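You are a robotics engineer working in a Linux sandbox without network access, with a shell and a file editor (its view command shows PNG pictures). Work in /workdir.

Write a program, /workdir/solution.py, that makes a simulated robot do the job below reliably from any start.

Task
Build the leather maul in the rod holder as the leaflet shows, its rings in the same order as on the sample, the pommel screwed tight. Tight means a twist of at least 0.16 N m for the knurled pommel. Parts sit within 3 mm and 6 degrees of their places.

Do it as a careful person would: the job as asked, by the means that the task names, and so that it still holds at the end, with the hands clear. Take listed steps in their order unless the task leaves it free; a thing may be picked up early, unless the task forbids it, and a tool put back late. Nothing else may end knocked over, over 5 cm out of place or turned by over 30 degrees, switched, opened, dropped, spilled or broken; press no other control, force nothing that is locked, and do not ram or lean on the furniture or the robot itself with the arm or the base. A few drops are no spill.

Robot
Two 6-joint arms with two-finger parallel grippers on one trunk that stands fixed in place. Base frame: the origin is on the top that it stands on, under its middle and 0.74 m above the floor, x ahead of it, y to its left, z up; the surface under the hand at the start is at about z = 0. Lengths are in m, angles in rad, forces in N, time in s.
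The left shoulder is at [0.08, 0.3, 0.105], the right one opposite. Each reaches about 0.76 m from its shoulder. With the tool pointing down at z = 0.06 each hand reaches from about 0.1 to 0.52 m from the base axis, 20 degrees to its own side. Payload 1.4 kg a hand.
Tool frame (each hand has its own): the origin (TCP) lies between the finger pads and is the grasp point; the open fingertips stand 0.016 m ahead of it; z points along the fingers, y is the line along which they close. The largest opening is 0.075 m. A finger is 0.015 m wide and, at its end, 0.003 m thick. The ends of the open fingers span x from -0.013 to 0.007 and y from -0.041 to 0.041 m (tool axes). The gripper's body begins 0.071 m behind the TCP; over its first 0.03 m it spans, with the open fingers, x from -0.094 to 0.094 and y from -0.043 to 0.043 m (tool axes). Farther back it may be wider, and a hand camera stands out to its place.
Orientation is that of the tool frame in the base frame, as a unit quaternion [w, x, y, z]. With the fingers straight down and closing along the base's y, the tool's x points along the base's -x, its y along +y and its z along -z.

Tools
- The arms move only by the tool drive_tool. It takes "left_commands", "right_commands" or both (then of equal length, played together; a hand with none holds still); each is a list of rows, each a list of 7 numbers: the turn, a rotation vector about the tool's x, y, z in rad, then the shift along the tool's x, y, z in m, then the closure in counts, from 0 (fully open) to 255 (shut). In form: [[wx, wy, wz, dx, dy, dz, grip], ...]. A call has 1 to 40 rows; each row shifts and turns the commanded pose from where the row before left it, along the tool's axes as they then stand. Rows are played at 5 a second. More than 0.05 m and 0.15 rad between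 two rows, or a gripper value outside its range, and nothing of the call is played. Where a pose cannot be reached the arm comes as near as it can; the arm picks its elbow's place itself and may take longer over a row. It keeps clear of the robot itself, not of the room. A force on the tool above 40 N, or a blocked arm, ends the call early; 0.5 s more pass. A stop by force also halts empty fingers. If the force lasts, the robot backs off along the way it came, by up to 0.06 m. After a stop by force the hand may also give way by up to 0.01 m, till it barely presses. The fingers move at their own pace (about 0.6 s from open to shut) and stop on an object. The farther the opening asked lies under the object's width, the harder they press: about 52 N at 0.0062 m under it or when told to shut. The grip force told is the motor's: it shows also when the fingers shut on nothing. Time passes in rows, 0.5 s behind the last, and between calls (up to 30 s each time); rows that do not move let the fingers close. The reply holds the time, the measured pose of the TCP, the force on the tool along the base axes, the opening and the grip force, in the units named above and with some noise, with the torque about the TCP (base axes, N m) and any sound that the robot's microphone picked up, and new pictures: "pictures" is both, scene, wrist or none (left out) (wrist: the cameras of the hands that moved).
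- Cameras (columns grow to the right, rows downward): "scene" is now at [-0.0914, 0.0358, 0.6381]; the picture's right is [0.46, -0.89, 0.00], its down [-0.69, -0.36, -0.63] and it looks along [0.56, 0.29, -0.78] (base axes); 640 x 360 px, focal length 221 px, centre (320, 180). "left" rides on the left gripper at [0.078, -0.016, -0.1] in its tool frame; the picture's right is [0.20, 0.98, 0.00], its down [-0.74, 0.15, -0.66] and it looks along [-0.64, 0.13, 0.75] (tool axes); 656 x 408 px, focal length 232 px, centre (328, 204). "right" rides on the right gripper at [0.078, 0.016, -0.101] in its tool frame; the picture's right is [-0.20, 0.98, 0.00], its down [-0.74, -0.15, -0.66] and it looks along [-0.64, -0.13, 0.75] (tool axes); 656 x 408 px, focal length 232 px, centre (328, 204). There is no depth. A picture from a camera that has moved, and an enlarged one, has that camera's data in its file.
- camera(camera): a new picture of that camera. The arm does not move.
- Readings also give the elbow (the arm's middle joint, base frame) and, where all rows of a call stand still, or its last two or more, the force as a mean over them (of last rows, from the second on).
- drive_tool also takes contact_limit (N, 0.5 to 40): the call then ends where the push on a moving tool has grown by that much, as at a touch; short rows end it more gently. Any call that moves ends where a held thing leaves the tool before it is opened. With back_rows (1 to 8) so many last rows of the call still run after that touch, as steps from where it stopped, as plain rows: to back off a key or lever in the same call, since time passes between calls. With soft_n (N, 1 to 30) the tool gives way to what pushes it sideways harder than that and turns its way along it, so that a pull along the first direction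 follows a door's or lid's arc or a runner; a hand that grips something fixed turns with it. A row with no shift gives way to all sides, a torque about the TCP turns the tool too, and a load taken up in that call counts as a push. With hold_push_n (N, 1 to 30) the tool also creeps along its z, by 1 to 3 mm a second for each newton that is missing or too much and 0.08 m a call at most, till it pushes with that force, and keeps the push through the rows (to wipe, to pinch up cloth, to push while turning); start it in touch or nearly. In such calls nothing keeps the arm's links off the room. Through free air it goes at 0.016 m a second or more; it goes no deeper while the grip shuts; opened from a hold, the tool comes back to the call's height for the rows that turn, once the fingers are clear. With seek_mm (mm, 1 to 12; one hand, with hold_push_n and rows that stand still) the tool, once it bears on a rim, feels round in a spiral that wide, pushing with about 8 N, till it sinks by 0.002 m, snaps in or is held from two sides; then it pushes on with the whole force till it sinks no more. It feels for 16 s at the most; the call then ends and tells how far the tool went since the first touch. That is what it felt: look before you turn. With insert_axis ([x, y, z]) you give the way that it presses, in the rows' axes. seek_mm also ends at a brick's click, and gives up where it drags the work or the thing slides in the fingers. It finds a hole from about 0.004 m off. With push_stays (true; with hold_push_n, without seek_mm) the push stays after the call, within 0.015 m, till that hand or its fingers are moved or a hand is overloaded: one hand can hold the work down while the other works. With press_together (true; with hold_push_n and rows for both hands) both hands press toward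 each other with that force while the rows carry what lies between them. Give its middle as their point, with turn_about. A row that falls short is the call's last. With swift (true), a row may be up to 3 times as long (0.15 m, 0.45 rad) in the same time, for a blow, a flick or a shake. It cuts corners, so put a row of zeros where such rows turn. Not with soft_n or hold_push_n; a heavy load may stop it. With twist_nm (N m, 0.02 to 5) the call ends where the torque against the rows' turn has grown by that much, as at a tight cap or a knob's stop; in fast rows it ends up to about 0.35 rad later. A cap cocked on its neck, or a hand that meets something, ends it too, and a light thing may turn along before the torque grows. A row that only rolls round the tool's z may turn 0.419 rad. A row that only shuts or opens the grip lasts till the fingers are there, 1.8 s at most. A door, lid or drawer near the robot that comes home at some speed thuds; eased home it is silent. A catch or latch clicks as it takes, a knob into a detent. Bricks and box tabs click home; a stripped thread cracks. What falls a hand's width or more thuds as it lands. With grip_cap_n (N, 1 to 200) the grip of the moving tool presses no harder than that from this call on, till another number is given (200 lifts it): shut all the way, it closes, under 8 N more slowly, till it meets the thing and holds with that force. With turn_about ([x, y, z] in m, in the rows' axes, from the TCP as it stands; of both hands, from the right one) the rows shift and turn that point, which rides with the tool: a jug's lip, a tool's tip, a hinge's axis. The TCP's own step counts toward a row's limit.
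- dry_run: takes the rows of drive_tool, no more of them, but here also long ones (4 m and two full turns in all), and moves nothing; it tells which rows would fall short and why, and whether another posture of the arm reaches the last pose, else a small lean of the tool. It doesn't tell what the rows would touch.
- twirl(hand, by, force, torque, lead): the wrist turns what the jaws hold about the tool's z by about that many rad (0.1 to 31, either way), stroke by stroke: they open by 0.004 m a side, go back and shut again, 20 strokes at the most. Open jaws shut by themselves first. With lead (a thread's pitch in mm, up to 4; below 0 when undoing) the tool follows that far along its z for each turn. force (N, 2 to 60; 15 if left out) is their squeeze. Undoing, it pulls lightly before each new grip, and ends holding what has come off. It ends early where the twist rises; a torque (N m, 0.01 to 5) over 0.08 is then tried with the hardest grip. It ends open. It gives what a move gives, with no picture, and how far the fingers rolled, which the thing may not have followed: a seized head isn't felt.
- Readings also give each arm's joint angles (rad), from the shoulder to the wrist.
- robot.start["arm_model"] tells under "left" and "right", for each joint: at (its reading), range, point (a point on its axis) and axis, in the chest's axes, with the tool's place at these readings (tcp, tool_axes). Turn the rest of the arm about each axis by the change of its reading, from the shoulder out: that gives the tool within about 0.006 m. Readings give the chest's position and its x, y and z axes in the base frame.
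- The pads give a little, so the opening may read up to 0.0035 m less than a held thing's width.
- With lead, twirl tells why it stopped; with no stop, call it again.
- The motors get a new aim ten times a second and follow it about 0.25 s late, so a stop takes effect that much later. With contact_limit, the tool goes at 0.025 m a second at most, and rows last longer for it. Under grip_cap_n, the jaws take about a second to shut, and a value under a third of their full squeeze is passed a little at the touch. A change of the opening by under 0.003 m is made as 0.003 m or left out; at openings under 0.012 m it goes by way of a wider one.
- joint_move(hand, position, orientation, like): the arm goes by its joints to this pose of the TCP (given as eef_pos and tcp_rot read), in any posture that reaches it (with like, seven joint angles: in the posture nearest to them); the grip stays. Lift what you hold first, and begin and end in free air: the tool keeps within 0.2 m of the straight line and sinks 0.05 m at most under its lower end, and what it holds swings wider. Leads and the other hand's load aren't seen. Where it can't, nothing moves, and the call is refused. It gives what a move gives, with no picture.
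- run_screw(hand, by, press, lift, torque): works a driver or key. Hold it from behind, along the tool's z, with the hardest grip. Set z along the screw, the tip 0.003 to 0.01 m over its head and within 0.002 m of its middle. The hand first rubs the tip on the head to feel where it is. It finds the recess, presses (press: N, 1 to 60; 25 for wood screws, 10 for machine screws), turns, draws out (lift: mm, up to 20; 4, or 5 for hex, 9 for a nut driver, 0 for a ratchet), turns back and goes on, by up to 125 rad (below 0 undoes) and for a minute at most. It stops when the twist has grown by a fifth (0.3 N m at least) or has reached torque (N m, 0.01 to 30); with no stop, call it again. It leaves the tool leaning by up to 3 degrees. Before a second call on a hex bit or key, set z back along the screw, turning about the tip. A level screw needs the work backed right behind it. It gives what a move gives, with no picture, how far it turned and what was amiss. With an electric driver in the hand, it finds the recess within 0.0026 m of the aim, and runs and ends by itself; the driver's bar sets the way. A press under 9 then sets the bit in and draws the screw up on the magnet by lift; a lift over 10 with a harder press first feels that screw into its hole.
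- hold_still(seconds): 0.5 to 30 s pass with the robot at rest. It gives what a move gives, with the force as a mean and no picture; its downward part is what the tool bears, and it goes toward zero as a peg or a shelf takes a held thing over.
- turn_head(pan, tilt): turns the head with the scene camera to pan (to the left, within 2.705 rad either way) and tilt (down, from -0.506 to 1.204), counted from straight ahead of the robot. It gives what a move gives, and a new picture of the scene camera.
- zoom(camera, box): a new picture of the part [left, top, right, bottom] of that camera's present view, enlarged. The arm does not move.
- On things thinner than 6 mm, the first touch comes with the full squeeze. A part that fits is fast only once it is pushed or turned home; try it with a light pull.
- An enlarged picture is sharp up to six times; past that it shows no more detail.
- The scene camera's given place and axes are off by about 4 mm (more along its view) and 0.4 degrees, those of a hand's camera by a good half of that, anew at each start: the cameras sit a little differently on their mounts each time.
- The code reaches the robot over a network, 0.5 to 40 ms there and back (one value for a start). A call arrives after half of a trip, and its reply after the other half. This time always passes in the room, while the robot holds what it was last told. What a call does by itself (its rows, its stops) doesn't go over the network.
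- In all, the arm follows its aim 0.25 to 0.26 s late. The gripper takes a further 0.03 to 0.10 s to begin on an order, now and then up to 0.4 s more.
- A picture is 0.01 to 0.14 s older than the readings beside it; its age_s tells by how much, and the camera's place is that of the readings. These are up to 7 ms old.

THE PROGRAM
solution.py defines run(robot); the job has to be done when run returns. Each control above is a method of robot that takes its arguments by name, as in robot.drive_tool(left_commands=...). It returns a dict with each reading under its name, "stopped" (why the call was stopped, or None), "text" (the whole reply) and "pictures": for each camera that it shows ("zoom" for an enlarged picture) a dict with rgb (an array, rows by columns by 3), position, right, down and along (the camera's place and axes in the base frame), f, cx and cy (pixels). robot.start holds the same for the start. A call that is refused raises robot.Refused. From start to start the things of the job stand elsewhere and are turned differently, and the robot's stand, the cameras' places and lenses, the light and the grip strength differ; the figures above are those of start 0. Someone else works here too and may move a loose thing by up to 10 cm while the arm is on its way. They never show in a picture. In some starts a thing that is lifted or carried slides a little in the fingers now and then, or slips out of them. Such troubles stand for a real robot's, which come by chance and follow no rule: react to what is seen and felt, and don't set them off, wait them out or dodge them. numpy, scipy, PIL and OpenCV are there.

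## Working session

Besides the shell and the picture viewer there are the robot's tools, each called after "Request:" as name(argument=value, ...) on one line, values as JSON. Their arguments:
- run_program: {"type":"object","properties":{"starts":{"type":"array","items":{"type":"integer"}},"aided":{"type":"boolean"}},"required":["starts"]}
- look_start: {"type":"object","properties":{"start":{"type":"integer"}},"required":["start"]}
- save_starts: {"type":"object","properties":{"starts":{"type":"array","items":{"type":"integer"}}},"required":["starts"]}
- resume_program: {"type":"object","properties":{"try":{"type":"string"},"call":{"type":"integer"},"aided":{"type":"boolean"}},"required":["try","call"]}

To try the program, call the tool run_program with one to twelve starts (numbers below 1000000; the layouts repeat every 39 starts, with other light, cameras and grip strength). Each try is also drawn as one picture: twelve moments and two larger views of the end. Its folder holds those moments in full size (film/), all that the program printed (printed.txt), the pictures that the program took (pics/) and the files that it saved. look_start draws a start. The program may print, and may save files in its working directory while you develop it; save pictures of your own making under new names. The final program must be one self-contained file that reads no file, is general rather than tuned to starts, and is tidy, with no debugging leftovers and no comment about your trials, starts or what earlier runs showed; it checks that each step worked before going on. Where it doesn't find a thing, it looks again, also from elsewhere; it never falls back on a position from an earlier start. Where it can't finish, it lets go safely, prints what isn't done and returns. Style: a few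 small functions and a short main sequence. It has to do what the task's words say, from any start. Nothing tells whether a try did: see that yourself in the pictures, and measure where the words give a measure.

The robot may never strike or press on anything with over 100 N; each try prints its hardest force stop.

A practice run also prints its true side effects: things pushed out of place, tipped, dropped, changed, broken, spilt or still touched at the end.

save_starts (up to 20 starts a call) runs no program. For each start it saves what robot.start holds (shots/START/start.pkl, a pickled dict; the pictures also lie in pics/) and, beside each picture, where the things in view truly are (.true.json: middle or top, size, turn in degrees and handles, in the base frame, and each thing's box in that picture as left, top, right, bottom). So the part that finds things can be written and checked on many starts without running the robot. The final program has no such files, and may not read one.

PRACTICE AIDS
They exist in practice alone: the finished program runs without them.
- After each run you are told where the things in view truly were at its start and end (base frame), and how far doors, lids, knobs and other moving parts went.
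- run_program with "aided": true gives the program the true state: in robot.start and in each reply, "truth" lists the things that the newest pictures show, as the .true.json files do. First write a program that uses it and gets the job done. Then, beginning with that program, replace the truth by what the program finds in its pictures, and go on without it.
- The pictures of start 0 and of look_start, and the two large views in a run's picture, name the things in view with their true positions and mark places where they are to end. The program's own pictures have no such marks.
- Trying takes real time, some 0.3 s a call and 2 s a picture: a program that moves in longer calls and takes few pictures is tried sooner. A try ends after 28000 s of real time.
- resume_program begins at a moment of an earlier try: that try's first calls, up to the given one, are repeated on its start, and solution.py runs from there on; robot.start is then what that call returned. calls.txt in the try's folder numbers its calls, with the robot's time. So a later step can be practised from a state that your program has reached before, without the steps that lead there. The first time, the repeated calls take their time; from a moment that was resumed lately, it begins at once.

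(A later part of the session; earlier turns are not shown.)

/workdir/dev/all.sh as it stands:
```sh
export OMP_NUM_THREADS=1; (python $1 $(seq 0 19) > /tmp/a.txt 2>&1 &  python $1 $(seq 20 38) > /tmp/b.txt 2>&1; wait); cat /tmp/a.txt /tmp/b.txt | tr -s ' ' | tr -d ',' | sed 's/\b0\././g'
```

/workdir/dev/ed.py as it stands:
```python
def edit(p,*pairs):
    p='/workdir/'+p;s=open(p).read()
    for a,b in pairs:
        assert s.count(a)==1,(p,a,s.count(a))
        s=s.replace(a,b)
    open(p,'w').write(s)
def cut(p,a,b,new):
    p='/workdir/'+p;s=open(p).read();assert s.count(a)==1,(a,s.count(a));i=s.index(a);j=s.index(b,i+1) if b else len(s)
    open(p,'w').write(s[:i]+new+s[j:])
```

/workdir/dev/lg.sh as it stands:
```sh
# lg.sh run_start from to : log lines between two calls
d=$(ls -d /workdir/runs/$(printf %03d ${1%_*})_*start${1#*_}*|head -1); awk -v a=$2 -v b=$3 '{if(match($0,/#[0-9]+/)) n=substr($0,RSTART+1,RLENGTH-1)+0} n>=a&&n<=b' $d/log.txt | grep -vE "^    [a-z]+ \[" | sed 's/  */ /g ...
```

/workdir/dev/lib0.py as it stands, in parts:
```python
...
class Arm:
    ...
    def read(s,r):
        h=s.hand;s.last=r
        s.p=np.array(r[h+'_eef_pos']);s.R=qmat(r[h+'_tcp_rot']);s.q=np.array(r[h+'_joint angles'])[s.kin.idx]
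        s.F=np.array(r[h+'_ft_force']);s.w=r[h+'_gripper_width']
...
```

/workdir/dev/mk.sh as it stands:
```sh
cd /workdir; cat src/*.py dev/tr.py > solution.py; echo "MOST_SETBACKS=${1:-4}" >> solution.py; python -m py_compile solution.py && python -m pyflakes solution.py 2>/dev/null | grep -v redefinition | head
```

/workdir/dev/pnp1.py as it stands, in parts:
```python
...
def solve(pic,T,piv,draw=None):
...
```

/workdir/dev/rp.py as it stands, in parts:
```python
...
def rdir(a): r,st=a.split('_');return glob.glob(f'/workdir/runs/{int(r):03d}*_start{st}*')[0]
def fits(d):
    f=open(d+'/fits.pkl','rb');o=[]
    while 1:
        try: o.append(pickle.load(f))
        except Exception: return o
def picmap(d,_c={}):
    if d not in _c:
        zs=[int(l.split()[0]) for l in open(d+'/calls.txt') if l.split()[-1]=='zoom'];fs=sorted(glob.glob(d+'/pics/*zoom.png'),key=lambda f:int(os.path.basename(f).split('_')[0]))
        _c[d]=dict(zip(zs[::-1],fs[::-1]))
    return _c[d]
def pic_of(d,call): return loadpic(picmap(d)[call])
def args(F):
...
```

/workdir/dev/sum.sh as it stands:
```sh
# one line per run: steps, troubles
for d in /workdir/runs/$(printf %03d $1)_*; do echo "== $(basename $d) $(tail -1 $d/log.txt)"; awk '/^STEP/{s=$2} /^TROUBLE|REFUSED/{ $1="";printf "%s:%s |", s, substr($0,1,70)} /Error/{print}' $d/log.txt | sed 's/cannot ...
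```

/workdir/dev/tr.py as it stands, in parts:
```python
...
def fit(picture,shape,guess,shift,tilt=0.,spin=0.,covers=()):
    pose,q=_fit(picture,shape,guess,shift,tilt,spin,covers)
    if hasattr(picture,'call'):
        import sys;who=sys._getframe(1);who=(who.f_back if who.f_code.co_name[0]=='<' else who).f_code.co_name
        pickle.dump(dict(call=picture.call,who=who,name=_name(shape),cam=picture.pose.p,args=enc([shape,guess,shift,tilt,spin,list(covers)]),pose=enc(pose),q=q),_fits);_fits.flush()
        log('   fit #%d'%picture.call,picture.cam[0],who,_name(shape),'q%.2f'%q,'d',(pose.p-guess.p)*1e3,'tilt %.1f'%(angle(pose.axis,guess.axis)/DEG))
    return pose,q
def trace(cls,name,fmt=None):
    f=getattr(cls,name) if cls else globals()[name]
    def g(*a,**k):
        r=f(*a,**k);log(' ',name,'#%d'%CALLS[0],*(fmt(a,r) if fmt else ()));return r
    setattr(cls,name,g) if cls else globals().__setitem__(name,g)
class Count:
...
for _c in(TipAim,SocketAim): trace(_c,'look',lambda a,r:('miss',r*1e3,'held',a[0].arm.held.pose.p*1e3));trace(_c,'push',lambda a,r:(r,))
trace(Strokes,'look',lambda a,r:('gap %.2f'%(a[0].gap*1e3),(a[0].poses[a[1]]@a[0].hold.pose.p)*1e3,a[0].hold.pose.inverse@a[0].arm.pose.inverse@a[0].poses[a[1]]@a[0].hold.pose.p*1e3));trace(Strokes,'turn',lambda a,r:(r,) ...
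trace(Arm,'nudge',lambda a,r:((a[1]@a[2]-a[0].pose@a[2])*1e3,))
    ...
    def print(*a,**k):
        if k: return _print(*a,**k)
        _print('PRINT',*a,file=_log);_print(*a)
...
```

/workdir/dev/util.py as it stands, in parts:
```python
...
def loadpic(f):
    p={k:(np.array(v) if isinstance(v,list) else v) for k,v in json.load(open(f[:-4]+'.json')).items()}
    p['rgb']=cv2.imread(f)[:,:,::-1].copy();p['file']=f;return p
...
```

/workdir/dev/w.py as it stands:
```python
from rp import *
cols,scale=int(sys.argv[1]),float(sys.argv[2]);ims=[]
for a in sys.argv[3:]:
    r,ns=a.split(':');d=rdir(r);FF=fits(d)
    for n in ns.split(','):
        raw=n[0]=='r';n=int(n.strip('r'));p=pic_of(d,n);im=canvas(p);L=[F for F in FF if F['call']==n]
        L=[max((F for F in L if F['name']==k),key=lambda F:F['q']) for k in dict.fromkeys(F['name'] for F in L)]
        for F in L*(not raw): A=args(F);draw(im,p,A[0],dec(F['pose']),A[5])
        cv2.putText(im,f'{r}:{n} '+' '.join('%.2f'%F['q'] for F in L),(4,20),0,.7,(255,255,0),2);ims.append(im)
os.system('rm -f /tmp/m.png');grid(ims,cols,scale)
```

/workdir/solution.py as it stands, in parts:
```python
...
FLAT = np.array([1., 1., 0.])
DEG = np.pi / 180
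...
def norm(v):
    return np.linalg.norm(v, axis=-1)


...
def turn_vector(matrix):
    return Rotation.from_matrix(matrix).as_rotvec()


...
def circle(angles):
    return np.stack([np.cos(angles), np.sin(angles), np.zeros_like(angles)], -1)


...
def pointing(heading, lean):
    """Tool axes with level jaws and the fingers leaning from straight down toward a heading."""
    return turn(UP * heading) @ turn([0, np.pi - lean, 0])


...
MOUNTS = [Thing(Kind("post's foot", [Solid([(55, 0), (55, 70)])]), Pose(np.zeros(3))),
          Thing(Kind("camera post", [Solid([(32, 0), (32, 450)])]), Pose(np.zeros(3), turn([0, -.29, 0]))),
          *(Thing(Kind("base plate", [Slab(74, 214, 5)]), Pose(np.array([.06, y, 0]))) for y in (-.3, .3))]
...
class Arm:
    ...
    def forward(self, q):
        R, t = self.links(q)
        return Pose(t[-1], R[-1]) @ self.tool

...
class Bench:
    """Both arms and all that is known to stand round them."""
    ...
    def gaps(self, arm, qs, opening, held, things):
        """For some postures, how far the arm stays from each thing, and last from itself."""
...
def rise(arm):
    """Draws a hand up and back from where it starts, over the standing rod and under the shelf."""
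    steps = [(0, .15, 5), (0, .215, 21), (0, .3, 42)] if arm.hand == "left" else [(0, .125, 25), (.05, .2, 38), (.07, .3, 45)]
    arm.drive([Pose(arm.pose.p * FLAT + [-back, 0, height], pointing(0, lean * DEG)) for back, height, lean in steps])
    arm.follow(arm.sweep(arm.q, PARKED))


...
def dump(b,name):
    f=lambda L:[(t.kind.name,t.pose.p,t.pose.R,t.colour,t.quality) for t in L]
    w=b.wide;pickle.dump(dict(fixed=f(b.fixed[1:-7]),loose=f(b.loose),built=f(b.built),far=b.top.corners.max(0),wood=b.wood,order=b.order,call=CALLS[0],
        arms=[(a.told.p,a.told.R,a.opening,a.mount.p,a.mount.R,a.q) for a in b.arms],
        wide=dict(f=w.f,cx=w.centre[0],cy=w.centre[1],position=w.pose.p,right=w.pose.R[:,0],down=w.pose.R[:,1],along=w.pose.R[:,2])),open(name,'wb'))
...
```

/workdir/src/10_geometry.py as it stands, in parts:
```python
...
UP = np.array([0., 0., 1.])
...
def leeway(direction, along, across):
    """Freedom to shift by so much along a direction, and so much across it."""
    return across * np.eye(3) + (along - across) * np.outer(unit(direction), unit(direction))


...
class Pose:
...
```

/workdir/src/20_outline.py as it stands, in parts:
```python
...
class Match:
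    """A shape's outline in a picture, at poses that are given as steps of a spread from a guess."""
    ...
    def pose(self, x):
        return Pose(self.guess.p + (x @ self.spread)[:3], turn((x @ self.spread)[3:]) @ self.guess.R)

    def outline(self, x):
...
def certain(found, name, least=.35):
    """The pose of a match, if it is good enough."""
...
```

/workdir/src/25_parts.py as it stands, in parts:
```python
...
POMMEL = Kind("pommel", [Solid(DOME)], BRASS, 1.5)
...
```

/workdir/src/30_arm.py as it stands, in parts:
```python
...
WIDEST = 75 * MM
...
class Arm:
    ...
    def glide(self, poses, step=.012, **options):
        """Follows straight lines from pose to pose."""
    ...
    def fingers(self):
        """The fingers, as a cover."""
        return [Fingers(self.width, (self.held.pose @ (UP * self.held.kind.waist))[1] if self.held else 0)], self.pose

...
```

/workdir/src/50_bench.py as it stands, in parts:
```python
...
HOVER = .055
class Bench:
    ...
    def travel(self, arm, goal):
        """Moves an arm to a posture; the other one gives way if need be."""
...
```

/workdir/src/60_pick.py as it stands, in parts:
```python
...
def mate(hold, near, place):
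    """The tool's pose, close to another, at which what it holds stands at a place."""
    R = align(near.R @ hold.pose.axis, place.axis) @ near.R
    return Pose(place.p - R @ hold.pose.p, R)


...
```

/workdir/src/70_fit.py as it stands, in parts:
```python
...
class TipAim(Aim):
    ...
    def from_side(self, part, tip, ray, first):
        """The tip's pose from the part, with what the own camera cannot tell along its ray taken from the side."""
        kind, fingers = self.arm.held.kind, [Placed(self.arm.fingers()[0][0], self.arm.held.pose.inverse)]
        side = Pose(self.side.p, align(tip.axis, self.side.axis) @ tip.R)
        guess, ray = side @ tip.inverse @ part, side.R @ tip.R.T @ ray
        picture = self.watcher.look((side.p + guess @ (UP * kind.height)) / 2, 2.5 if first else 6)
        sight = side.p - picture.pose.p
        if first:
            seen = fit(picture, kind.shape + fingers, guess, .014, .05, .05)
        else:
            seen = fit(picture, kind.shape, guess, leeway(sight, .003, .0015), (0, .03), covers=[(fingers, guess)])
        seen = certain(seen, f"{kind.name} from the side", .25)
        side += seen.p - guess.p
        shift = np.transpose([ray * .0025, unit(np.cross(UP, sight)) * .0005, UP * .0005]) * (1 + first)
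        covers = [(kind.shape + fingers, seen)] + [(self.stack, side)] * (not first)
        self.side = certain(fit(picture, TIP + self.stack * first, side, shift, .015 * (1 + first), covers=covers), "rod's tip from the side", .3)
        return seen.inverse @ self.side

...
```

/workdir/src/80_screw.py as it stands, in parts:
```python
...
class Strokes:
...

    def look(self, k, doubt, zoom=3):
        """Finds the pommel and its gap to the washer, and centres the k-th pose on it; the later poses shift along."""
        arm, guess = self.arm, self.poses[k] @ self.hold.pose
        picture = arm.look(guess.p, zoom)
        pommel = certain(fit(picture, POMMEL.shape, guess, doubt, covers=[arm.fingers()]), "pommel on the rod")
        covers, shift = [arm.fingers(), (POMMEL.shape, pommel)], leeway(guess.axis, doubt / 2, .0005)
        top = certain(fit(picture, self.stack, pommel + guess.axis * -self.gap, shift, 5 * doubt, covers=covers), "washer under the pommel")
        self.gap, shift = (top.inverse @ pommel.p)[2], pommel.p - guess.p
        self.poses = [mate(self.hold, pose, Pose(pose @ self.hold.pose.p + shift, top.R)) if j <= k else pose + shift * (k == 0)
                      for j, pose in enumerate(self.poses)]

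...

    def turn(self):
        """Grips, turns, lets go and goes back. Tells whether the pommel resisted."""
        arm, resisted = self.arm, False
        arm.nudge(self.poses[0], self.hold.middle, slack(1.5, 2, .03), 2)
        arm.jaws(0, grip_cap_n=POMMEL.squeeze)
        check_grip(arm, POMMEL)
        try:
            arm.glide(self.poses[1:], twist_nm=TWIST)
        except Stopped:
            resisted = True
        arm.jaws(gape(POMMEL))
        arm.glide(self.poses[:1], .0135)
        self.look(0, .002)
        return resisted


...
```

```bash
cd /workdir/dev; python - <<'E'
from ed import *
cut('src/80_screw.py','    def look(self, k, doubt, zoom=3):','    def turn(self):','''    def look(self, pose, doubt, zoom=3):
        """Measures the gap to the washer, and gives the tool's pose close to another that is centred on the pommel."""
        arm, guess = self.arm, pose @ self.hold.pose
        picture = arm.look(guess.p, zoom)
        pommel = certain(fit(picture, POMMEL.shape, guess, doubt, covers=[arm.fingers()]), "pommel on the rod")
        covers, shift = [arm.fingers(), (POMMEL.shape, pommel)], leeway(guess.axis, max(doubt / 2, .003), .0005)
        top = certain(fit(picture, self.stack, pommel + guess.axis * -self.gap, shift, 5 * doubt, covers=covers), "washer under the pommel")
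        self.gap = (top.inverse @ pommel.p)[2]
        return mate(self.hold, pose, Pose(pommel.p, top.R))

    def approach(self):
        """Lowers the open fingers round the pommel at the stroke's end, and measures the stroke on the way to its start."""
        arm, end = self.arm, self.poses[-1]
        arm.opening = WIDEST
        self.bench.travel(arm, arm.solve(end + UP * HOVER))
        error = self.look(end, .011, 1.8) @ end.inverse
        for k in (2, 1, 0):
            pose = error @ self.poses[k]
            arm.refuge = pose + UP * HOVER
            arm.glide([pose])
            pose = self.look(pose, .004)
            error, self.poses[k] = pose @ self.poses[k].inverse, pose

''')
edit('src/80_screw.py',('''        self.look(0, .002)
''','''        shift = self.look(self.poses[0], .002).p - self.poses[0].p
        self.poses = [pose + shift for pose in self.poses]
'''))
import re
s=open('tr.py').read();i=s.index("trace(Strokes,'look'");j=s.index(";trace(Strokes,'turn'")
open('tr.py','w').write(s[:i]+"trace(Strokes,'look',lambda a,r:('gap %.2f'%(a[0].gap*1e3),r.p*1e3,(r.p-a[0].arm.pose.p)*1e3))"+s[j:])
E
sh mk.sh 6
(sh all.sh f1.py > /tmp/f1.txt 2>&1 &)
```

```text
(no output)
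```

Request:
run_program(starts=[157,158,164,165])

```text
start 157: the program ran to its end; ended at 694 s after 496 calls; force stops 0; side effects: none; picture: runs/035_start157/film.png
truly, at the start (base frame, m): rod holder middle [0.31, -0.143, 0.016], turned -90.0 degrees; maul rod middle [0.181, 0.225, 0.114], turned 19.0 degrees; rawhide disc middle [0.437, 0.228, 0.015], turned 137.0 degrees; rawhide disc middle [0.121, 0.087, 0.008], turned -174.0 degrees; rawhide disc middle [0.254, 0.002, 0.017], turned -90.0 degrees; rawhide disc middle [0.329, 0.137, 0.017], turned -90.0 degrees; rawhide disc middle [0.329, 0.047, 0.017], turned -90.0 degrees; brass collar middle [0.309, 0.226, 0.012], turned -179.0 degrees; leather ring middle [0.34, -0.318, 0.014], turned 16.0 degrees; leather ring middle [0.343, -0.551, 0.005], turned 160.0 degrees; leather ring middle [0.15, -0.197, 0.005], turned -155.0 degrees; leather ring middle [0.452, -0.113, 0.005], turned 27.0 degrees; leather ring middle [0.232, -0.567, 0.005], turned -178.0 degrees; leather ring middle [0.213, -0.278, 0.011], turned 31.0 degrees; leather ring middle [0.354, -0.474, 0.014], turned 65.0 degrees; leather ring middle [0.391, -0.401, 0.014], turned -102.0 degrees
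truly, at the end (base frame, m): rod holder middle [0.31, -0.143, 0.016], turned -90.0 degrees; maul rod middle [0.31, -0.143, 0.135], turned -30.0 degrees; rawhide disc middle [0.31, -0.142, 0.109], turned 13.0 degrees; rawhide disc middle [0.311, -0.142, 0.093], turned 103.0 degrees; rawhide disc middle [0.311, -0.142, 0.077], turned -119.0 degrees; rawhide disc middle [0.311, -0.143, 0.061], turned -105.0 degrees; rawhide disc middle [0.311, -0.143, 0.045], turned -105.0 degrees; brass collar middle [0.31, -0.143, 0.121], turned 25.0 degrees; leather ring middle [0.34, -0.318, 0.014], turned 16.0 degrees; leather ring middle [0.343, -0.551, 0.005], turned 160.0 degrees; leather ring middle [0.15, -0.197, 0.005], turned -155.0 degrees; leather ring middle [0.452, -0.113, 0.005], turned 27.0 degrees; leather ring middle [0.232, -0.567, 0.005], turned -178.0 degrees; leather ring middle [0.213, -0.278, 0.011], turned 31.0 degrees; leather ring middle [0.246, -0.476, 0.014], turned -33.0 degrees; leather ring middle [0.269, 0.011, 0.014], turned -173.0 degrees
Setback: the leather ring from the side cannot be made out.
Setback: a pose is out of reach.
Setback: a pose is out of reach.
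Setback: a pose is out of reach.
Setback: a pose is out of reach.
Setback: a pose is out of reach.
Not done: 7 of 19 parts are in place, and the pommel is not tight.

start 158: the program ran to its end; ended at 662 s after 467 calls; force stops 0; side effects: none; picture: runs/035_start158/film.png
truly, at the start (base frame, m): rod holder middle [0.31, 0.157, 0.016], turned -90.0 degrees; maul rod middle [0.404, 0.486, 0.125], turned -90.0 degrees; rawhide disc middle [0.28, 0.516, 0.017], turned 102.0 degrees; rawhide disc middle [0.288, 0.434, 0.017], turned -80.0 degrees; rawhide disc middle [0.161, -0.03, 0.008], turned -16.0 degrees; rawhide disc middle [0.493, 0.642, 0.008], turned 174.0 degrees; rawhide disc middle [0.329, 0.347, 0.017], turned -90.0 degrees; brass collar middle [0.401, 0.419, 0.014], turned 88.0 degrees; leather ring middle [0.112, -0.112, 0.005], turned -72.0 degrees; leather ring middle [0.335, 0.026, 0.014], turned 70.0 degrees; leather ring middle [0.254, -0.196, 0.014], turned 180.0 degrees; leather ring middle [0.407, 0.109, 0.005], turned 84.0 degrees; leather ring middle [0.439, 0.219, 0.005], turned 172.0 degrees; leather ring middle [0.498, -0.177, 0.005], turned 138.0 degrees; leather ring middle [0.291, -0.118, 0.014], turned -135.0 degrees; leather ring middle [0.175, -0.109, 0.005], turned 166.0 degrees
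truly, at the end (base frame, m): rod holder middle [0.31, 0.157, 0.016], turned -90.0 degrees; maul rod middle [0.31, 0.157, 0.135], turned -151.0 degrees; rawhide disc middle [0.31, 0.156, 0.077], turned -4.0 degrees; rawhide disc middle [0.31, 0.156, 0.109], turned -156.0 degrees; rawhide disc middle [0.31, 0.156, 0.061], turned 17.0 degrees; rawhide disc middle [0.31, 0.157, 0.045], turned 110.0 degrees; rawhide disc middle [0.31, 0.156, 0.093], turned -149.0 degrees; brass collar middle [0.31, 0.157, 0.121], turned 38.0 degrees; leather ring middle [0.112, -0.112, 0.005], turned -72.0 degrees; leather ring middle [0.335, 0.026, 0.014], turned 70.0 degrees; leather ring middle [0.306, 0.569, 0.005], turned -90.0 degrees; leather ring middle [0.407, 0.109, 0.005], turned 84.0 degrees; leather ring middle [0.439, 0.219, 0.005], turned 172.0 degrees; leather ring middle [0.498, -0.177, 0.005], turned 138.0 degrees; leather ring middle [0.291, -0.118, 0.014], turned -135.0 degrees; leather ring middle [0.175, -0.109, 0.005], turned 166.0 degrees
Setback: the leather ring from the side cannot be made out.
Setback: the rod's tip from the side cannot be made out.
Setback: the rod's tip from the side cannot be made out.
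Setback: the rod's tip from the side cannot be made out.
Setback: the rod's tip cannot be made out.
Setback: the leather ring from the side cannot be made out.
Not done: 7 of 19 parts are in place, and the pommel is not tight.

start 164: the program ran to its end; ended at 703 s after 503 calls; force stops 0; side effects: none; picture: runs/035_start164/film.png
truly, at the start (base frame, m): rod holder middle [0.31, 0.057, 0.016], turned -90.0 degrees; maul rod middle [0.389, 0.483, 0.114], turned 26.0 degrees; rawhide disc middle [0.296, 0.393, 0.017], turned -149.0 degrees; rawhide disc middle [0.195, 0.359, 0.013], turned -15.0 degrees; rawhide disc middle [0.254, 0.202, 0.017], turned -90.0 degrees; rawhide disc middle [0.547, 0.499, 0.008], turned 161.0 degrees; rawhide disc middle [0.329, 0.247, 0.017], turned -90.0 degrees; brass collar middle [0.483, 0.283, 0.005], turned -171.0 degrees; leather ring middle [0.169, -0.031, 0.005], turned 9.0 degrees; leather ring middle [0.352, -0.354, 0.005], turned -32.0 degrees; leather ring middle [0.269, -0.353, 0.005], turned -110.0 degrees; leather ring middle [0.431, -0.045, 0.014], turned 174.0 degrees; leather ring middle [0.289, -0.194, 0.014], turned 89.0 degrees; leather ring middle [0.278, -0.128, 0.014], turned 174.0 degrees; leather ring middle [0.256, -0.253, 0.014], turned -110.0 degrees; leather ring middle [0.182, -0.199, 0.005], turned 166.0 degrees
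truly, at the end (base frame, m): rod holder middle [0.31, 0.057, 0.016], turned -90.0 degrees; maul rod middle [0.437, -0.081, 0.034], turned 61.0 degrees; rawhide disc middle [0.413, -0.067, 0.035], turned 60.0 degrees; rawhide disc middle [0.427, -0.075, 0.035], turned -120.0 degrees; rawhide disc middle [0.382, -0.05, 0.035], turned 61.0 degrees; rawhide disc middle [0.36, -0.037, 0.035], turned -129.0 degrees; rawhide disc middle [0.398, -0.059, 0.035], turned -119.0 degrees; brass collar middle [0.334, 0.538, 0.005], turned -126.0 degrees; leather ring middle [0.169, -0.031, 0.005], turned 9.0 degrees; leather ring middle [0.352, -0.354, 0.005], turned -32.0 degrees; leather ring middle [0.269, -0.353, 0.005], turned -110.0 degrees; leather ring middle [0.289, -0.194, 0.014], turned 89.0 degrees; leather ring middle [0.278, -0.128, 0.014], turned 174.0 degrees; leather ring middle [0.256, -0.253, 0.014], turned -110.0 degrees; leather ring middle [0.182, -0.199, 0.005], turned 166.0 degrees; leather ring middle [0.182, -0.115, 0.005], turned -85.0 degrees
Setback: the rod's tip from the side cannot be made out.
Setback: the brass collar from the side cannot be made out.
Setback: the brass collar from the side cannot be made out.
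Setback: the brass collar cannot be brought to its place in this grip.
Setback: the brass collar from the side cannot be made out.
Setback: a pose is out of reach.
Not done: 6 of 19 parts are in place, and the pommel is not tight.

start 165: the program ran to its end; ended at 520 s after 384 calls; force stops 0; side effects: none; picture: runs/035_start165/film.png
truly, at the start (base frame, m): rod holder middle [0.31, 0.157, 0.016], turned -90.0 degrees; maul rod middle [0.361, 0.556, 0.114], turned -163.0 degrees; rawhide disc middle [0.254, 0.482, 0.017], turned -90.0 degrees; rawhide disc middle [0.147, 0.404, 0.008], turned -9.0 degrees; rawhide disc middle [0.254, 0.302, 0.017], turned -90.0 degrees; rawhide disc middle [0.301, 0.659, 0.008], turned -67.0 degrees; rawhide disc middle [0.329, 0.347, 0.017], turned -90.0 degrees; brass collar middle [0.449, 0.392, 0.011], turned 128.0 degrees; leather ring middle [0.168, 0.074, 0.005], turned 142.0 degrees; leather ring middle [0.492, -0.145, 0.005], turned -43.0 degrees; leather ring middle [0.375, 0.012, 0.014], turned 69.0 degrees; leather ring middle [0.318, 0.035, 0.014], turned -5.0 degrees; leather ring middle [0.421, -0.25, 0.005], turned 120.0 degrees; leather ring middle [0.24, -0.256, 0.005], turned 156.0 degrees; leather ring middle [0.356, -0.183, 0.014], turned -11.0 degrees; leather ring middle [0.338, -0.047, 0.014], turned 141.0 degrees
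truly, at the end (base frame, m): rod holder middle [0.31, 0.157, 0.016], turned -90.0 degrees; maul rod middle [0.31, 0.157, 0.135], turned -150.0 degrees; rawhide disc middle [0.31, 0.156, 0.077], turned 179.0 degrees; rawhide disc middle [0.31, 0.157, 0.109], turned -154.0 degrees; rawhide disc middle [0.31, 0.156, 0.093], turned -160.0 degrees; rawhide disc middle [0.309, 0.156, 0.045], turned -129.0 degrees; rawhide disc middle [0.31, 0.156, 0.061], turned -141.0 degrees; brass collar middle [0.31, 0.157, 0.121], turned 54.0 degrees; leather ring middle [0.168, 0.074, 0.005], turned 142.0 degrees; leather ring middle [0.492, -0.145, 0.005], turned -43.0 degrees; leather ring middle [0.308, 0.566, 0.005], turned 146.0 degrees; leather ring middle [0.318, 0.035, 0.014], turned -5.0 degrees; leather ring middle [0.421, -0.25, 0.005], turned 120.0 degrees; leather ring middle [0.24, -0.256, 0.005], turned 156.0 degrees; leather ring middle [0.356, -0.183, 0.014], turned -11.0 degrees; leather ring middle [0.338, -0.047, 0.014], turned 141.0 degrees
Setback: the left arm has no free way.
Setback: a pose is out of reach.
Setback: a pose is out of reach.
Setback: a pose is out of reach.
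Setback: a pose is out of reach.
Setback: the rod's tip cannot be made out.
Not done: 7 of 19 parts are in place, and the pommel is not tight.
```

```bash
cd /workdir/dev; sh sum.sh 35; cat /tmp/f1.txt; grep -h "NOTE" /workdir/runs/035_*/log.txt | grep -v "thud'\]" | cut -c1-250 | sed 's/#[0-9]*//' | sort | uniq -c | sort -rn | head -12
```

```text
== 035_start157 END #496 sim 694 real 942
7: #326 ring from side ? |7: #330 ring from side ? |7: #365 rod's tip ? |7: #368 a pose is out of reach |7: #397 a pose is out of reach |7: #397 a pose is out of reach |7: #427 a pose is out of reach |7: #428 a pose is out of reach |7: #457 a pose is out of reach |7: #457 a pose is out of reach |7: #486 a pose is out of reach |7: #487 a pose is out of reach |
== 035_start158 END #467 sim 662 real 876
7: #261 ring from side ? |7: #268 ring from side ? |7: #304 rod's tip from side ? |7: #308 rod's tip from side ? |7: #341 rod's tip from side ? |7: #344 rod's tip from side ? |7: #377 rod's tip from side ? |7: #380 rod's tip from side ? |7: #413 rod's tip from side ? |7: #419 rod's tip ? |7: #453 rod's tip from side ? |7: #457 ring from side ? |
== 035_start164 END #503 sim 703 real 970
5: #243 rod's tip from side ? |5: #270 rod's tip from side ? |6: #345 brass collar from side ? |6: #350 brass collar from side ? |6: #383 rod's tip from side ? |6: #386 brass collar from side ? |6: #419 brass collar from side ? |6: #419 brass collar cannot be brought to its place in this grip |6: #452 brass collar from side ? |6: #456 brass collar from side ? |6: #491 rod's tip ? |6: #493 a pose is out of reach |
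== 035_start165 END #384 sim 520 real 735
1: #43 left arm has no free way |5: #194 a pose is out of reach |5: #214 a pose is out of reach |5: #232 a pose is out of reach |5: #250 a pose is out of reach |7: #372 ring from side ? |7: #374 rod's tip ? |
0 rod:L Tr 80@70 r90/35 4s
1 isc:rrrrL lar:L ing:rrrrrrLrrr Tl 100@70 l100/30 7s
2 mel:R Tl 75@50 r100/30 5s
3 rod:(noplace [.47 .4 .03] 95) ing:lllRllllll mel:R Tl 95@60 r100/25 9s
4 ing:llRlllllll Tl 75@50 r110/35 4s
5 rod:L Tr 80@70 r110/35 17s
6 Tl 75@50 r100/30 3s
7 rod:(noplace [.48 .51 .03] 95) ing:llllRllRll Tl 85@50 r110/25 35s
8 isc:lrllL Tr 100@60 l100/30 r110/30 5s
9 isc:llllL ing:lllllRllll Tl 80@50 r100/30 7s
10 isc:llllL mel:R Tl 75@50 r110/35 7s
11 ing:llllllllRl Tr 105@70 r100/30 6s
12 isc:llllL mel:R Tl 75@50 r100/30 9s
13 Tl 80@50 r100/30 4s
14 ing:rlrlrrlrr(nopick [ .14 -.3 -. ] 0) Tl 110@70 l90/30 r90/30 7s
15 Tl 75@50 r100/30 4s
16 rod:L Tr 80@70 r100/35 9s
17 isc:llllL ing:llllRlllll Tl 75@50 r100/30 9s
18 rod:(noplace [.41 .51 .03] 98) ing:lRllllllll Tl 80@50 r110/35 14s
19 ing:llRllRRlll Tl 95@60 r110/25 14s
20 rod:L Tr 80@70 r110/35 4s
21 isc:llllL ing:llllRlllll mel:R Tl 90@60 r100/30 7s
22 Tl 110@70 l90/30 r90/30 5s
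23 ing:llllllRlll Tl 70@50 r90/40 7s
24 ing:llRlllllll mel:R Tl 90@60 r100/30 6s
25 Tr 110@70 l100/30 r110/30 14s
26 rod:(noplace [.34 .52 .03] 95) mel:R Tr 95@70 r100/30 44s
27 isc:llllL ing:lRllllllll mel:R Tr 95@70 r100/30 7s
28 ing:l(nopick [ .15 -.29 -. ] 0)rlllllll Tr 100@60 l100/30 r110/30 6s
29 isc:rrrrL mel:(nopick [ .14 -.3 .01] 27) Tl 100@70 l100/30 6s
30 Tl 100@70 l90/30 4s
31 Tl 70@50 r90/40 5s
32 Tl 70@50 r90/40 5s
33 ing:llllllRlll Tl 85@60 r100/30 6s
34 Tl 70@50 r90/40 5s
35 rod:(noplace [.46 .49 .03] 94) ing:llllllRlll Tl 70@50 r90/40 15s
36 rod:(noplace [.3 .56 .02] 95) Tr 85@70 r110/35 12s
37 ing:lRllllllll mel:R Tl 75@50 r110/35 9s
38 lar:L ing:llRllRRlll mel:L Tr 105@70 r110/25 13s
      2   NOTE  drive_tool ["left hand out of reach, approached as far as the arm can: row 3 (row 3: the arm would meet the robot's body; short by 0.003 m and 0.0 rad)"]
      1   NOTE  drive_tool ["left hand out of reach, approached as far as the arm can: row 3 (row 3: the arm would meet the robot's body; short by 0.006 m and 0.0 rad)"]
      1   NOTE  drive_tool ["left hand out of reach, approached as far as the arm can: row 1 (row 1: the arm would meet the robot's body; short by 0.009 m and 0.035 rad)"]
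```

```bash
cd /workdir/dev; sh lg.sh 35_157 316 368 120 | grep -v "glide\|jaws"; echo; sh lg.sh 35_164 232 275 120| grep -v "jaws"
```

```text
 nudge #317 [-1.15 0.33 -0.59]
 fit #318 r see_held ring q0.75 d [0.06 0.02 0.31] tilt 0.4
 fit #318 r look tip q0.48 d [1.79 -0.14 1.08] tilt 0.2
 fit #319 l from_side ring q0.36 d [0.66 -2.96 -0.93] tilt 2.4
 fit #319 l from_side tip q0.58 d [0.5 0.23 0.01] tilt 0.6
 look #319 miss [-1.95 -0.21 4.84] held [5.85 -0.1 16.68]
 nudge #324 [-0.42 0.32 0.03]
 fit #325 r see_held ring q0.77 d [-0.43 -0.27 0.08] tilt 0.1
 fit #325 r look tip q0.37 d [1.04 0.84 2.16] tilt 0.1
 fit #326 l from_side ring q0.21 d [-2.11 -2.39 2.53] tilt 1.3
TROUBLE #326 the leather ring from the side cannot be made out
 travel #328 right [315.4 -149.2 306.6] [-1.72 -1.69 -0.75]
 fit #329 r see_held ring q0.80 d [0.95 0.28 0.02] tilt 0.1
 fit #329 r look tip q0.79 d [27.39 -0.95 -21.97] tilt 4.1
 fit #330 l from_side ring q0.24 d [6.35 -15.3 16.58] tilt 6.7
TROUBLE #330 the leather ring from the side cannot be made out
PRINT Setback: the leather ring from the side cannot be made out.
 fit #331 r see_held ring q0.74 d [-0.58 -0.09 0.15] tilt 0.0
 travel #332 left [317.5 258.6 586.] [0.15 -1.96 -0.74]
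 travel #333 right [123.1 51. 70.8] [0.09 3.61 0.45]
 fit #334 r see_held ring q0.75 d [-0.41 -0.42 -2.42] tilt 3.0
 nudge #335 [0.22 1.23 -1.92]
 press #337 [123.3 60.5 17.]
 travel #340 right [314. -255.7 588.9] [3.76 -1.03 -3.61]
 fit #341 s landed ring q0.26 d [-1.35 -3.84 -6.73] tilt 0.0
 landed #341 False
 survey #350 ['black' 'red' 'black' 'brown' 'tan' 'tan' 'brown' 'black' 'red' 'black'] 
STEP 7 leather ring black #350 sim 446 real 637
 PICK right [359.28 -472.31 9.] lean 40 heading -30 [3.47 0. 17.29]
 travel #351 right [349.9 -467.2 75.8] [2.06 -0.89 3.67]
 fit #352 r locate ring q0.74 d [-5.95 2.83 -8.32] tilt 3.4
 fit #354 r locate ring q0.66 d [0.97 -1.29 0.47] tilt 0.1
 nudge #356 [-0.08 -0.9 -0.6]
 travel #360 right [314.1 -153. 302.2] [-0.74 -2.34 2.65]
 travel #361 left [227.3 2.7 315.1] [2.37 2.63 4.94]
 fit #362 r see_held ring q0.80 d [-0.96 -1.81 -1.55] tilt 0.7
 fit #362 r look tip q0.76 d [17.34 15.93 -19.89] tilt 2.3
 fit #363 l from_side ring q0.33 d [-19.22 -12.72 -1.76] tilt 7.7
 fit #363 l from_side tip q0.40 d [20.14 20.4 -16.75] tilt 1.4
 look #363 miss [-209.92 -127.77 344.42] held [5.96 -0.62 17.2]
 fit #365 r see_held ring q0.78 d [-0.7 0.05 0.32] tilt 0.2
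 fit #365 r look tip q0.34 d [2.73 0.37 4.21] tilt 1.8
TROUBLE #365 the rod's tip cannot be made out
 travel #367 left [316.2 257.9 587.4] [1.45 -1.26 -2.14]
 travel #368 right [372.8 -64.8 190.1] [2.81 -0.39 1.34]
TROUBLE #368 a pose is out of reach
PRINT Setback: a pose is out of reach.

 nudge #232 [0.12 -0.35 -0.12]
 fit #233 l see_held disc q0.77 d [0.1 -0.15 -0.44] tilt 0.1
 fit #233 l look tip q0.87 d [0.51 -0.09 -2.03] tilt 0.4
 fit #234 r from_side disc q0.43 d [0.02 0.78 -0.63] tilt 2.0
 fit #234 r from_side tip q0.52 d [0.13 0.02 0.52] tilt 0.1
 look #234 miss [-0.77 0.04 4.18] held [5.34 -0.09 17.55]
 nudge #237 [0.18 0.27 -0.96]
 fit #238 l see_held disc q0.76 d [-0.04 0.27 0.01] tilt 0.0
 fit #238 l look tip q0.85 d [-0.58 -0.26 -0.74] tilt 0.1
 fit #239 r from_side disc q0.43 d [-1.64 -3.9 -0.02] tilt 0.7
 fit #239 r from_side tip q0.52 d [0.59 -0.25 0.8] tilt 0.2
 look #239 miss [-0.41 0.38 3.93] held [5.5 0.07 17.4]
 nudge #240 [-0.84 -0.15 -1.38]
 glide #241 [0.54 -0.27 -1.9] [1.0 -2.2 3.0] [0.01 0.02 -0.01]
 fit #242 l see_held disc q0.78 d [0.26 -0.27 0.08] tilt 0.1
 fit #242 l look tip q0.93 d [-0.1 0.78 -0.59] tilt 0.2
 fit #243 r from_side disc q0.41 d [0.97 3.58 -1.99] tilt 1.3
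 fit #243 r from_side tip q0.00 d [0. 0. 0.] tilt 0.0
TROUBLE #243 the rod's tip from the side cannot be made out
 glide #244 [-0.21 -1.41 1.27] [-1.7 1.4 -4.7] [-0.04 -0.02 0.01]
 fit #245 l see_held disc q0.81 d [-0.08 0.13 0.19] tilt 0.1
 fit #245 l look tip q0.74 d [0.2 -2.28 -1.54] tilt 0.5
 fit #246 r from_side disc q0.74 d [2. 2.17 -1.66] tilt 1.0
 fit #246 r from_side tip q0.61 d [-0.9 0.62 0.64] tilt 1.0
 look #246 miss [-0.01 2.65 40.05] held [5.14 0.09 17.34]
 glide #247 [-0.53 -1.02 0.35] [-0.1 -1.6 0.4] [0.05 -0.02 0.08]
 fit #248 l see_held disc q0.79 d [-0.29 0.14 -0.29] tilt 0.1
 fit #248 l look tip q0.83 d [1.46 1.87 0.37] tilt 1.7
 fit #249 r from_side disc q0.57 d [1.93 -0.89 -0.87] tilt 0.6
 fit #249 r from_side tip q0.60 d [-2.07 1.63 1.14] tilt 1.1
 look #249 miss [1.74 -1.12 9.75] held [5.57 0.01 17.36]
 nudge #253 [-0.31 0.4 -0.69]
 fit #254 l see_held disc q0.76 d [0.21 0.13 0.19] tilt 0.1
 fit #254 l look tip q0.83 d [1.04 -0.04 -1.1] tilt 0.5
 fit #255 r from_side disc q0.41 d [-0.9 1.22 -0.51] tilt 0.6
 fit #255 r from_side tip q0.35 d [0.84 -0.47 0.65] tilt 0.3
 look #255 miss [-1.37 -0.32 4.35] held [5.41 0.25 17.25]
 nudge #260 [-0.09 0.75 -0.76]
 fit #261 l see_held disc q0.78 d [-0.02 -0.25 -0.03] tilt 0.2
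 fit #261 l look tip q0.86 d [-0.36 0.21 -0.73] tilt 0.1
 fit #262 r from_side disc q0.44 d [-0.48 -0.23 -0.93] tilt 0.0
 fit #262 r from_side tip q0.41 d [0.44 -0.15 0.75] tilt 0.3
 look #262 miss [0.34 -1. 3.69] held [5.32 0.06 17.39]
 nudge #264 [0.14 -0.3 -0.16]
 fit #265 l see_held disc q0.74 d [-0.05 0.15 -0.13] tilt 0.1
 fit #265 l look tip q0.88 d [-0.09 -0.2 -1.07] tilt 0.0
 fit #266 r from_side disc q0.43 d [0.07 0.23 -0.94] tilt 0.0
 fit #266 r from_side tip q0.49 d [0.04 0.16 0.88] tilt 0.1
 look #266 miss [-0.32 0.4 3.23] held [5.51 0.14 17.39]
 nudge #267 [0.13 -0.13 -0.8]
 glide #268 [-0.66 0.49 -0.69] [2.1 -1.9 3.7] [0.05 0.0 -0.04]
 fit #269 l see_held disc q0.76 d [-0.05 -0.03 0.04] tilt 0.1
 fit #269 l look tip q0.91 d [-0.38 -0.17 -0.63] tilt 0.0
 fit #270 r from_side disc q0.40 d [0. -0.08 -1.16] tilt 0.6
 fit #270 r from_side tip q0.00 d [0. 0. 0.] tilt 0.0
TROUBLE #270 the rod's tip from the side cannot be made out
PRINT Setback: the rod's tip from the side cannot be made out.
 glide #271 [-0.04 0.17 0.92] [-1.7 2.8 -6.4] [-0.03 -0.05 -0.01]
 fit #272 l see_held disc q0.76 d [0.07 -0.09 0.13] tilt 0.1
 travel #273 left [320.4 537.4 69.] [3.29 -0.91 2.63]
 fit #274 l see_held disc q0.68 d [0.29 0.01 0.13] tilt 0.1
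 glide #275 [1.62 1.04 -0.31] [-0.4 -1.9 -0.1] [0.02 0.05 0.08]
 nudge #275 [1.72 1.06 -2.27]
```

```bash
cd /workdir/dev; python w.py 3 .75 35_157:319,325,326,329,330,363 35_164:239,243,345
```

```text
(no output)
```

View /tmp/m.png

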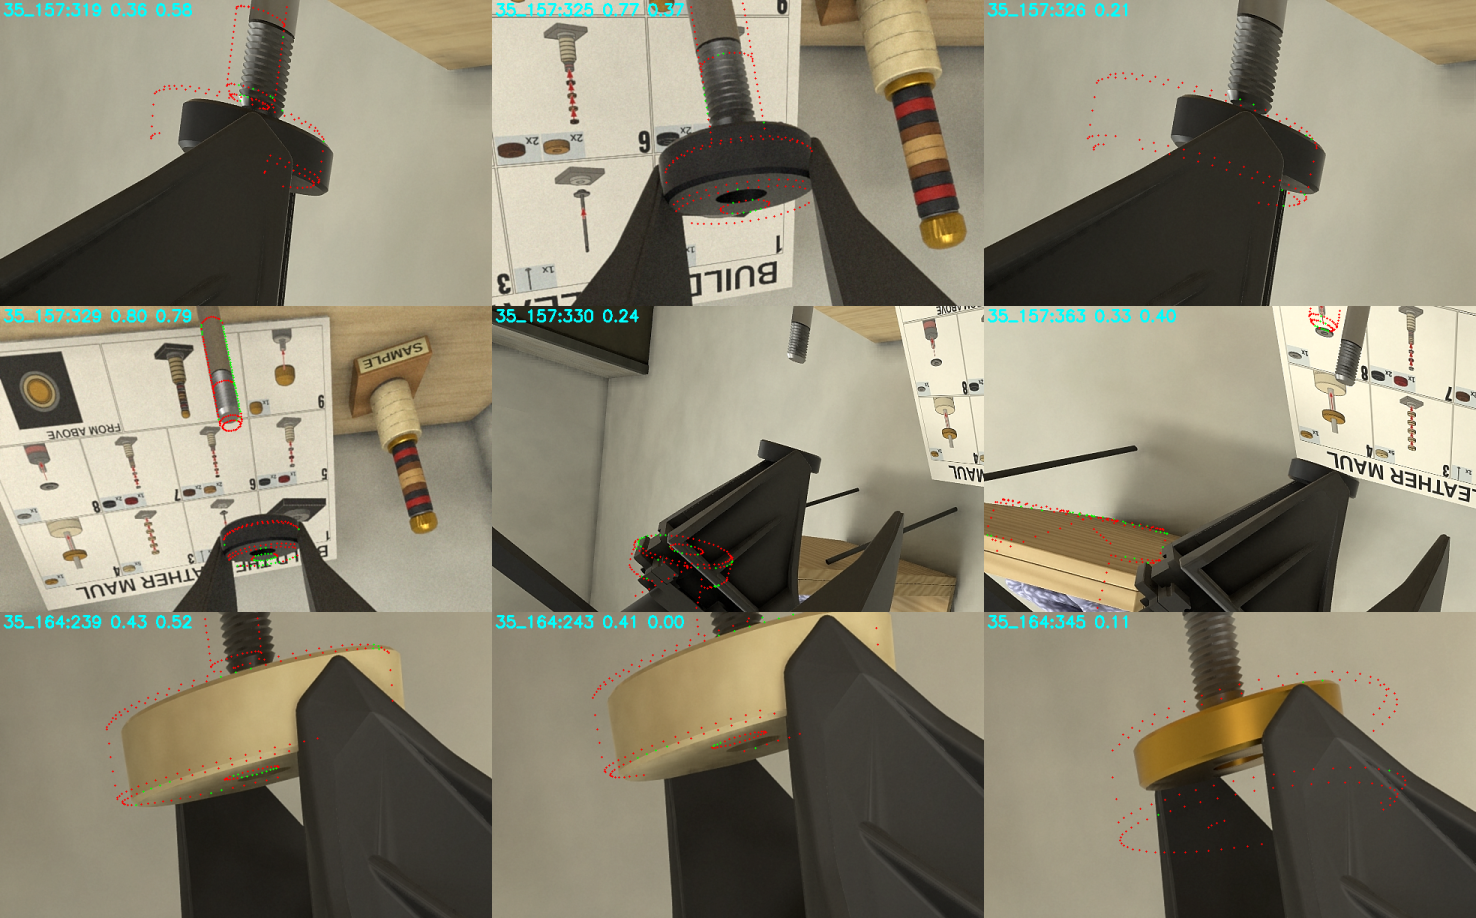

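```bash
cd /workdir/dev; python - <<'E'
from rp import *
for a in('35_157','35_164','34_157'):
    FF=[F for F in fits(rdir(a)) if F['name']=='tip' and F['who']=='look'];print(a,[(F['call'],'%.0e'%abs(F['pose']['R']@F['pose']['R'].T-np.eye(3)).max()) for F in FF[::4]])
E
grep -n "heard\|STEP\|stopped" ../runs/035_start164/log.txt | tail -12 | cut -c1-150; sh lg.sh 35_164 484 496 130; echo; sh lg.sh 35_165 36 45 120;  sh lg.sh 35_165 186 215 120 | grep "PICK\|NOTE\|TROU"
```

```text
35_157 [(68, '2e-16'), (102, '2e-13'), (132, '1e-11'), (164, '1e-09'), (182, '9e-08'), (231, '8e-06'), (281, '6e-04'), (311, '5e-02'), (362, '6e-01')]
35_164 [(59, '1e-16'), (75, '1e-13'), (109, '3e-14'), (142, '3e-13'), (159, '3e-11'), (186, '2e-09'), (228, '2e-07'), (245, '4e-06'), (265, '3e-04'), (314, '9e-03'), (344, '1e+00'), (418, '1e+00'), (491, '1e+01')]
34_157 [(63, '2e-16'), (84, '1e-14'), (116, '1e-13'), (149, '5e-13'), (182, '4e-12'), (201, '7e-11'), (250, '4e-10'), (270, '1e-09'), (319, '8e-09'), (352, '7e-08'), (385, '6e-07'), (415, '6e-06'), (446, '4e-05'), (466, '3e-04'), (497, '1e-03'), (549, '9e-03'), (570, '8e-02'), (601, '4e-01'), (674, '4e-01'), (751, '4e-01'), (827, '4e-01')]
161:  NOTE #127 drive_tool ['heard: thud']
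166:STEP 3 rawhide disc None #129 sim 168 real 256
218:  NOTE #166 drive_tool ['heard: thud']
223:STEP 4 rawhide disc None #168 sim 213 real 324
267:  NOTE #196 drive_tool ['heard: thud']
272:STEP 5 rawhide disc None #198 sim 246 real 378
385:STEP 5 rawhide disc None #291 sim 347 real 537
428:STEP 6 brass collar None #323 sim 398 real 597
479:STEP 6 brass collar None #370 sim 456 real 678
517:STEP 6 brass collar None #406 sim 516 real 752
550:STEP 6 brass collar None #439 sim 573 real 821
588:STEP 6 brass collar None #476 sim 634 real 897
 jaws #484 0.0384
 glide #485 [-0.2 1.1 3.2] [0.9 -0.4 -1.5] [0.01 -0.01 -0.02]
 travel #486 left [298.3 61.5 327.5] [2.18 2.69 0.27]
 travel #487 right [307.2 -184.9 316.6] [-2.86 -0.4 3.42]
 fit #488 l see_held collar q0.88 d [0.36 -0.25 -1.51] tilt 0.1
 fit #488 l look tip q0.48 d [-4.06 -2.84 10.16] tilt 5.0
 fit #489 r from_side collar q0.42 d [11.68 -7.23 -41.57] tilt 1.6
 fit #489 r from_side tip q0.31 d [11.25 -3.99 -11.2] tilt 1.7
 look #489 miss [-171.54 78.62 793.71] held [4.17 0.04 18.69]
 glide #490 [0.45 -2.57 0.41] [-1.2 1.2 -2.9] [0.02 -0.05 0.06]
 fit #491 l see_held collar q0.91 d [-0.34 0.34 0.34] tilt 0.5
 fit #491 l look tip q0.05 d [0.48 -1.1 1.81] tilt 0.8
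TROUBLE #491 the rod's tip cannot be made out
 glide #492 [-0.15 -0.53 4.08] [-1.9 0.6 -3.3] [-0.01 0.02 0.02]
 travel #493 left [319.1 31.4 206.1] [-2.36 0.08 0.71]
TROUBLE #493 a pose is out of reach
PRINT Setback: a pose is out of reach.
 fit #494 l see_held collar q0.84 d [0.1 -0.22 0.26] tilt 0.1
 travel #495 left [319. 536.9 69.6] [3.36 -1.17 1.72]
 fit #496 l see_held collar q0.88 d [0.33 0.03 -0.34] tilt 0.1

 nudge #36 [0.46 -0.39 -1.51]
 glide #37 [0.71 0.41 -1.7] [-0.1 -0.6 -1.3] [0.05 0.06 -0.02]
 fit #38 l see_held rod q0.63 d [0.62 -0.1 -0.32] tilt 0.5
 look #38 miss [-0.13 -0.42 -5.65] held [62.76 0.76 36.18]
 fit #39 l see_held rod q0.63 d [0.02 0.08 -0.05] tilt 0.1
 look #39 miss [-0.12 -0.34 -5.7] held [62.79 0.84 36.22]
 push #39 0.005696944041499591
 glide #40 [-0.4 -0.87 -0.99] [0.2 -1.3 -2.0] [0.03 0.0 0.04]
 jaws #41 0.0361
 glide #42 [1.79 0.92 2.25] [0.6 1.1 -1.6] [0.0 0.03 -0.04]
 fit #43 s landed rod q0.80 d [0.04 -0.09 -0.24] tilt 0.0
 landed #43 True
STEP 1 rawhide disc None #43 sim 68 real 118
 PICK left [300.94 655.25 0.] lean 40 heading 45 [4.75 0. 18.82]
TROUBLE #43 the left arm has no free way
PRINT Setback: the left arm has no free way.
 travel #44 left [315.1 257.5 586.6] [2.25 -0.56 -1.16]
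 fit #45 s landed disc q0.39 d [0.01 -0.02 -11.32] tilt 0.0
 landed #45 False
 NOTE #186 drive_tool ['heard: thud']
 PICK left [147.41 403.04 0.] lean 15 heading 90 [3.59 0. 18.45]
 NOTE #193 drive_tool ["left hand out of reach approached as far as the arm can: row 3 (row 3: the arm would meet the ro
TROUBLE #194 a pose is out of reach
 PICK left [147.34 403.06 0.] lean 15 heading 90 [3.59 0. 18.45]
 NOTE #213 drive_tool ["left hand out of reach approached as far as the arm can: row 1 (row 1: the arm would meet the ro
TROUBLE #214 a pose is out of reach
```

```bash
cd /workdir/dev
python - <<'E'
from ed import *
edit('src/20_outline.py',('''        return Pose(self.guess.p + (x @ self.spread)[:3], turn((x @ self.spread)[3:]) @ self.guess.R)
''','''        return Pose(self.guess.p + (x @ self.spread)[:3], turn((x @ self.spread)[3:]) @ turn(turn_vector(self.guess.R)))
'''))
edit('src/70_fit.py',('''        picture = self.watcher.look((side.p + guess @ (UP * kind.height)) / 2, 2.5 if first else 6)
        sight = side.p - picture.pose.p
''','''        sight = side.p - self.watcher.pose @ self.watcher.mount.p
        picture = self.watcher.look((side.p + guess.p) / 2, min(norm(sight) * (9 if first else 21), 6))
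'''))
s=open('rp.py').read()
s=s.replace("def pic_of(d,call): return loadpic(picmap(d)[call])","def pic_of(d,call,_c={}):\n    p=loadpic(picmap(d)[call])\n    if d not in _c: _c[d]={F['call']:F['cam'] for F in fits(d)}\n    p.pose.p=_c[d].get(call,p.pose.p);return p")
open('rp.py','w').write(s)
E
cat > x1.py <<'E'
import pickle
def run(robot):
    b=Bench(robot)
    for arm in b.arms: rise(arm)
    arm=b.arms[0];rng=np.random.default_rng(int(arm.pose.p[0]*1e5));out=[]
    while len(out)<500:
        th=rng.uniform(-110,110)*DEG;r=rng.uniform(.07,.26);lean=rng.choice([45,40,35,29,15,0,-15,-28,-38])*DEG
        pose=Pose(arm.pivots[0]*FLAT+r*circle(np.array(th))+UP*rng.choice([.016,.025,.07]),pointing(th+rng.uniform(-2.2,2.2),lean));q=arm.solve(pose,4*DEG)
        if q is None: continue
        g=b.gaps(arm,q,.075,None,MOUNTS[:2])[:,0]
        if not -.03<g[2]<.025 or g[:2].min()<.03: continue
        rows=[];T=arm.told
        for k in np.linspace(0,1,9)[1:]:
            P=arm.forward(arm.q+k*(q-arm.q));rows.append([*turn_vector(T.R.T@P.R).tolist(),*((P.p-T.p)@T.R).tolist(),0]);T=P
        try: t=robot.dry_run(left_commands=rows)
        except robot.Refused as e: t={'text':'REFUSED '+str(e)}
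        out.append((q,t['text']))
        if len(out)<3: print(t)
    pickle.dump(out,open('dry.pkl','wb'))
E
cd ..; cat src/[1-8]*.py dev/x1.py > solution.py
```

```text
(no output)
```

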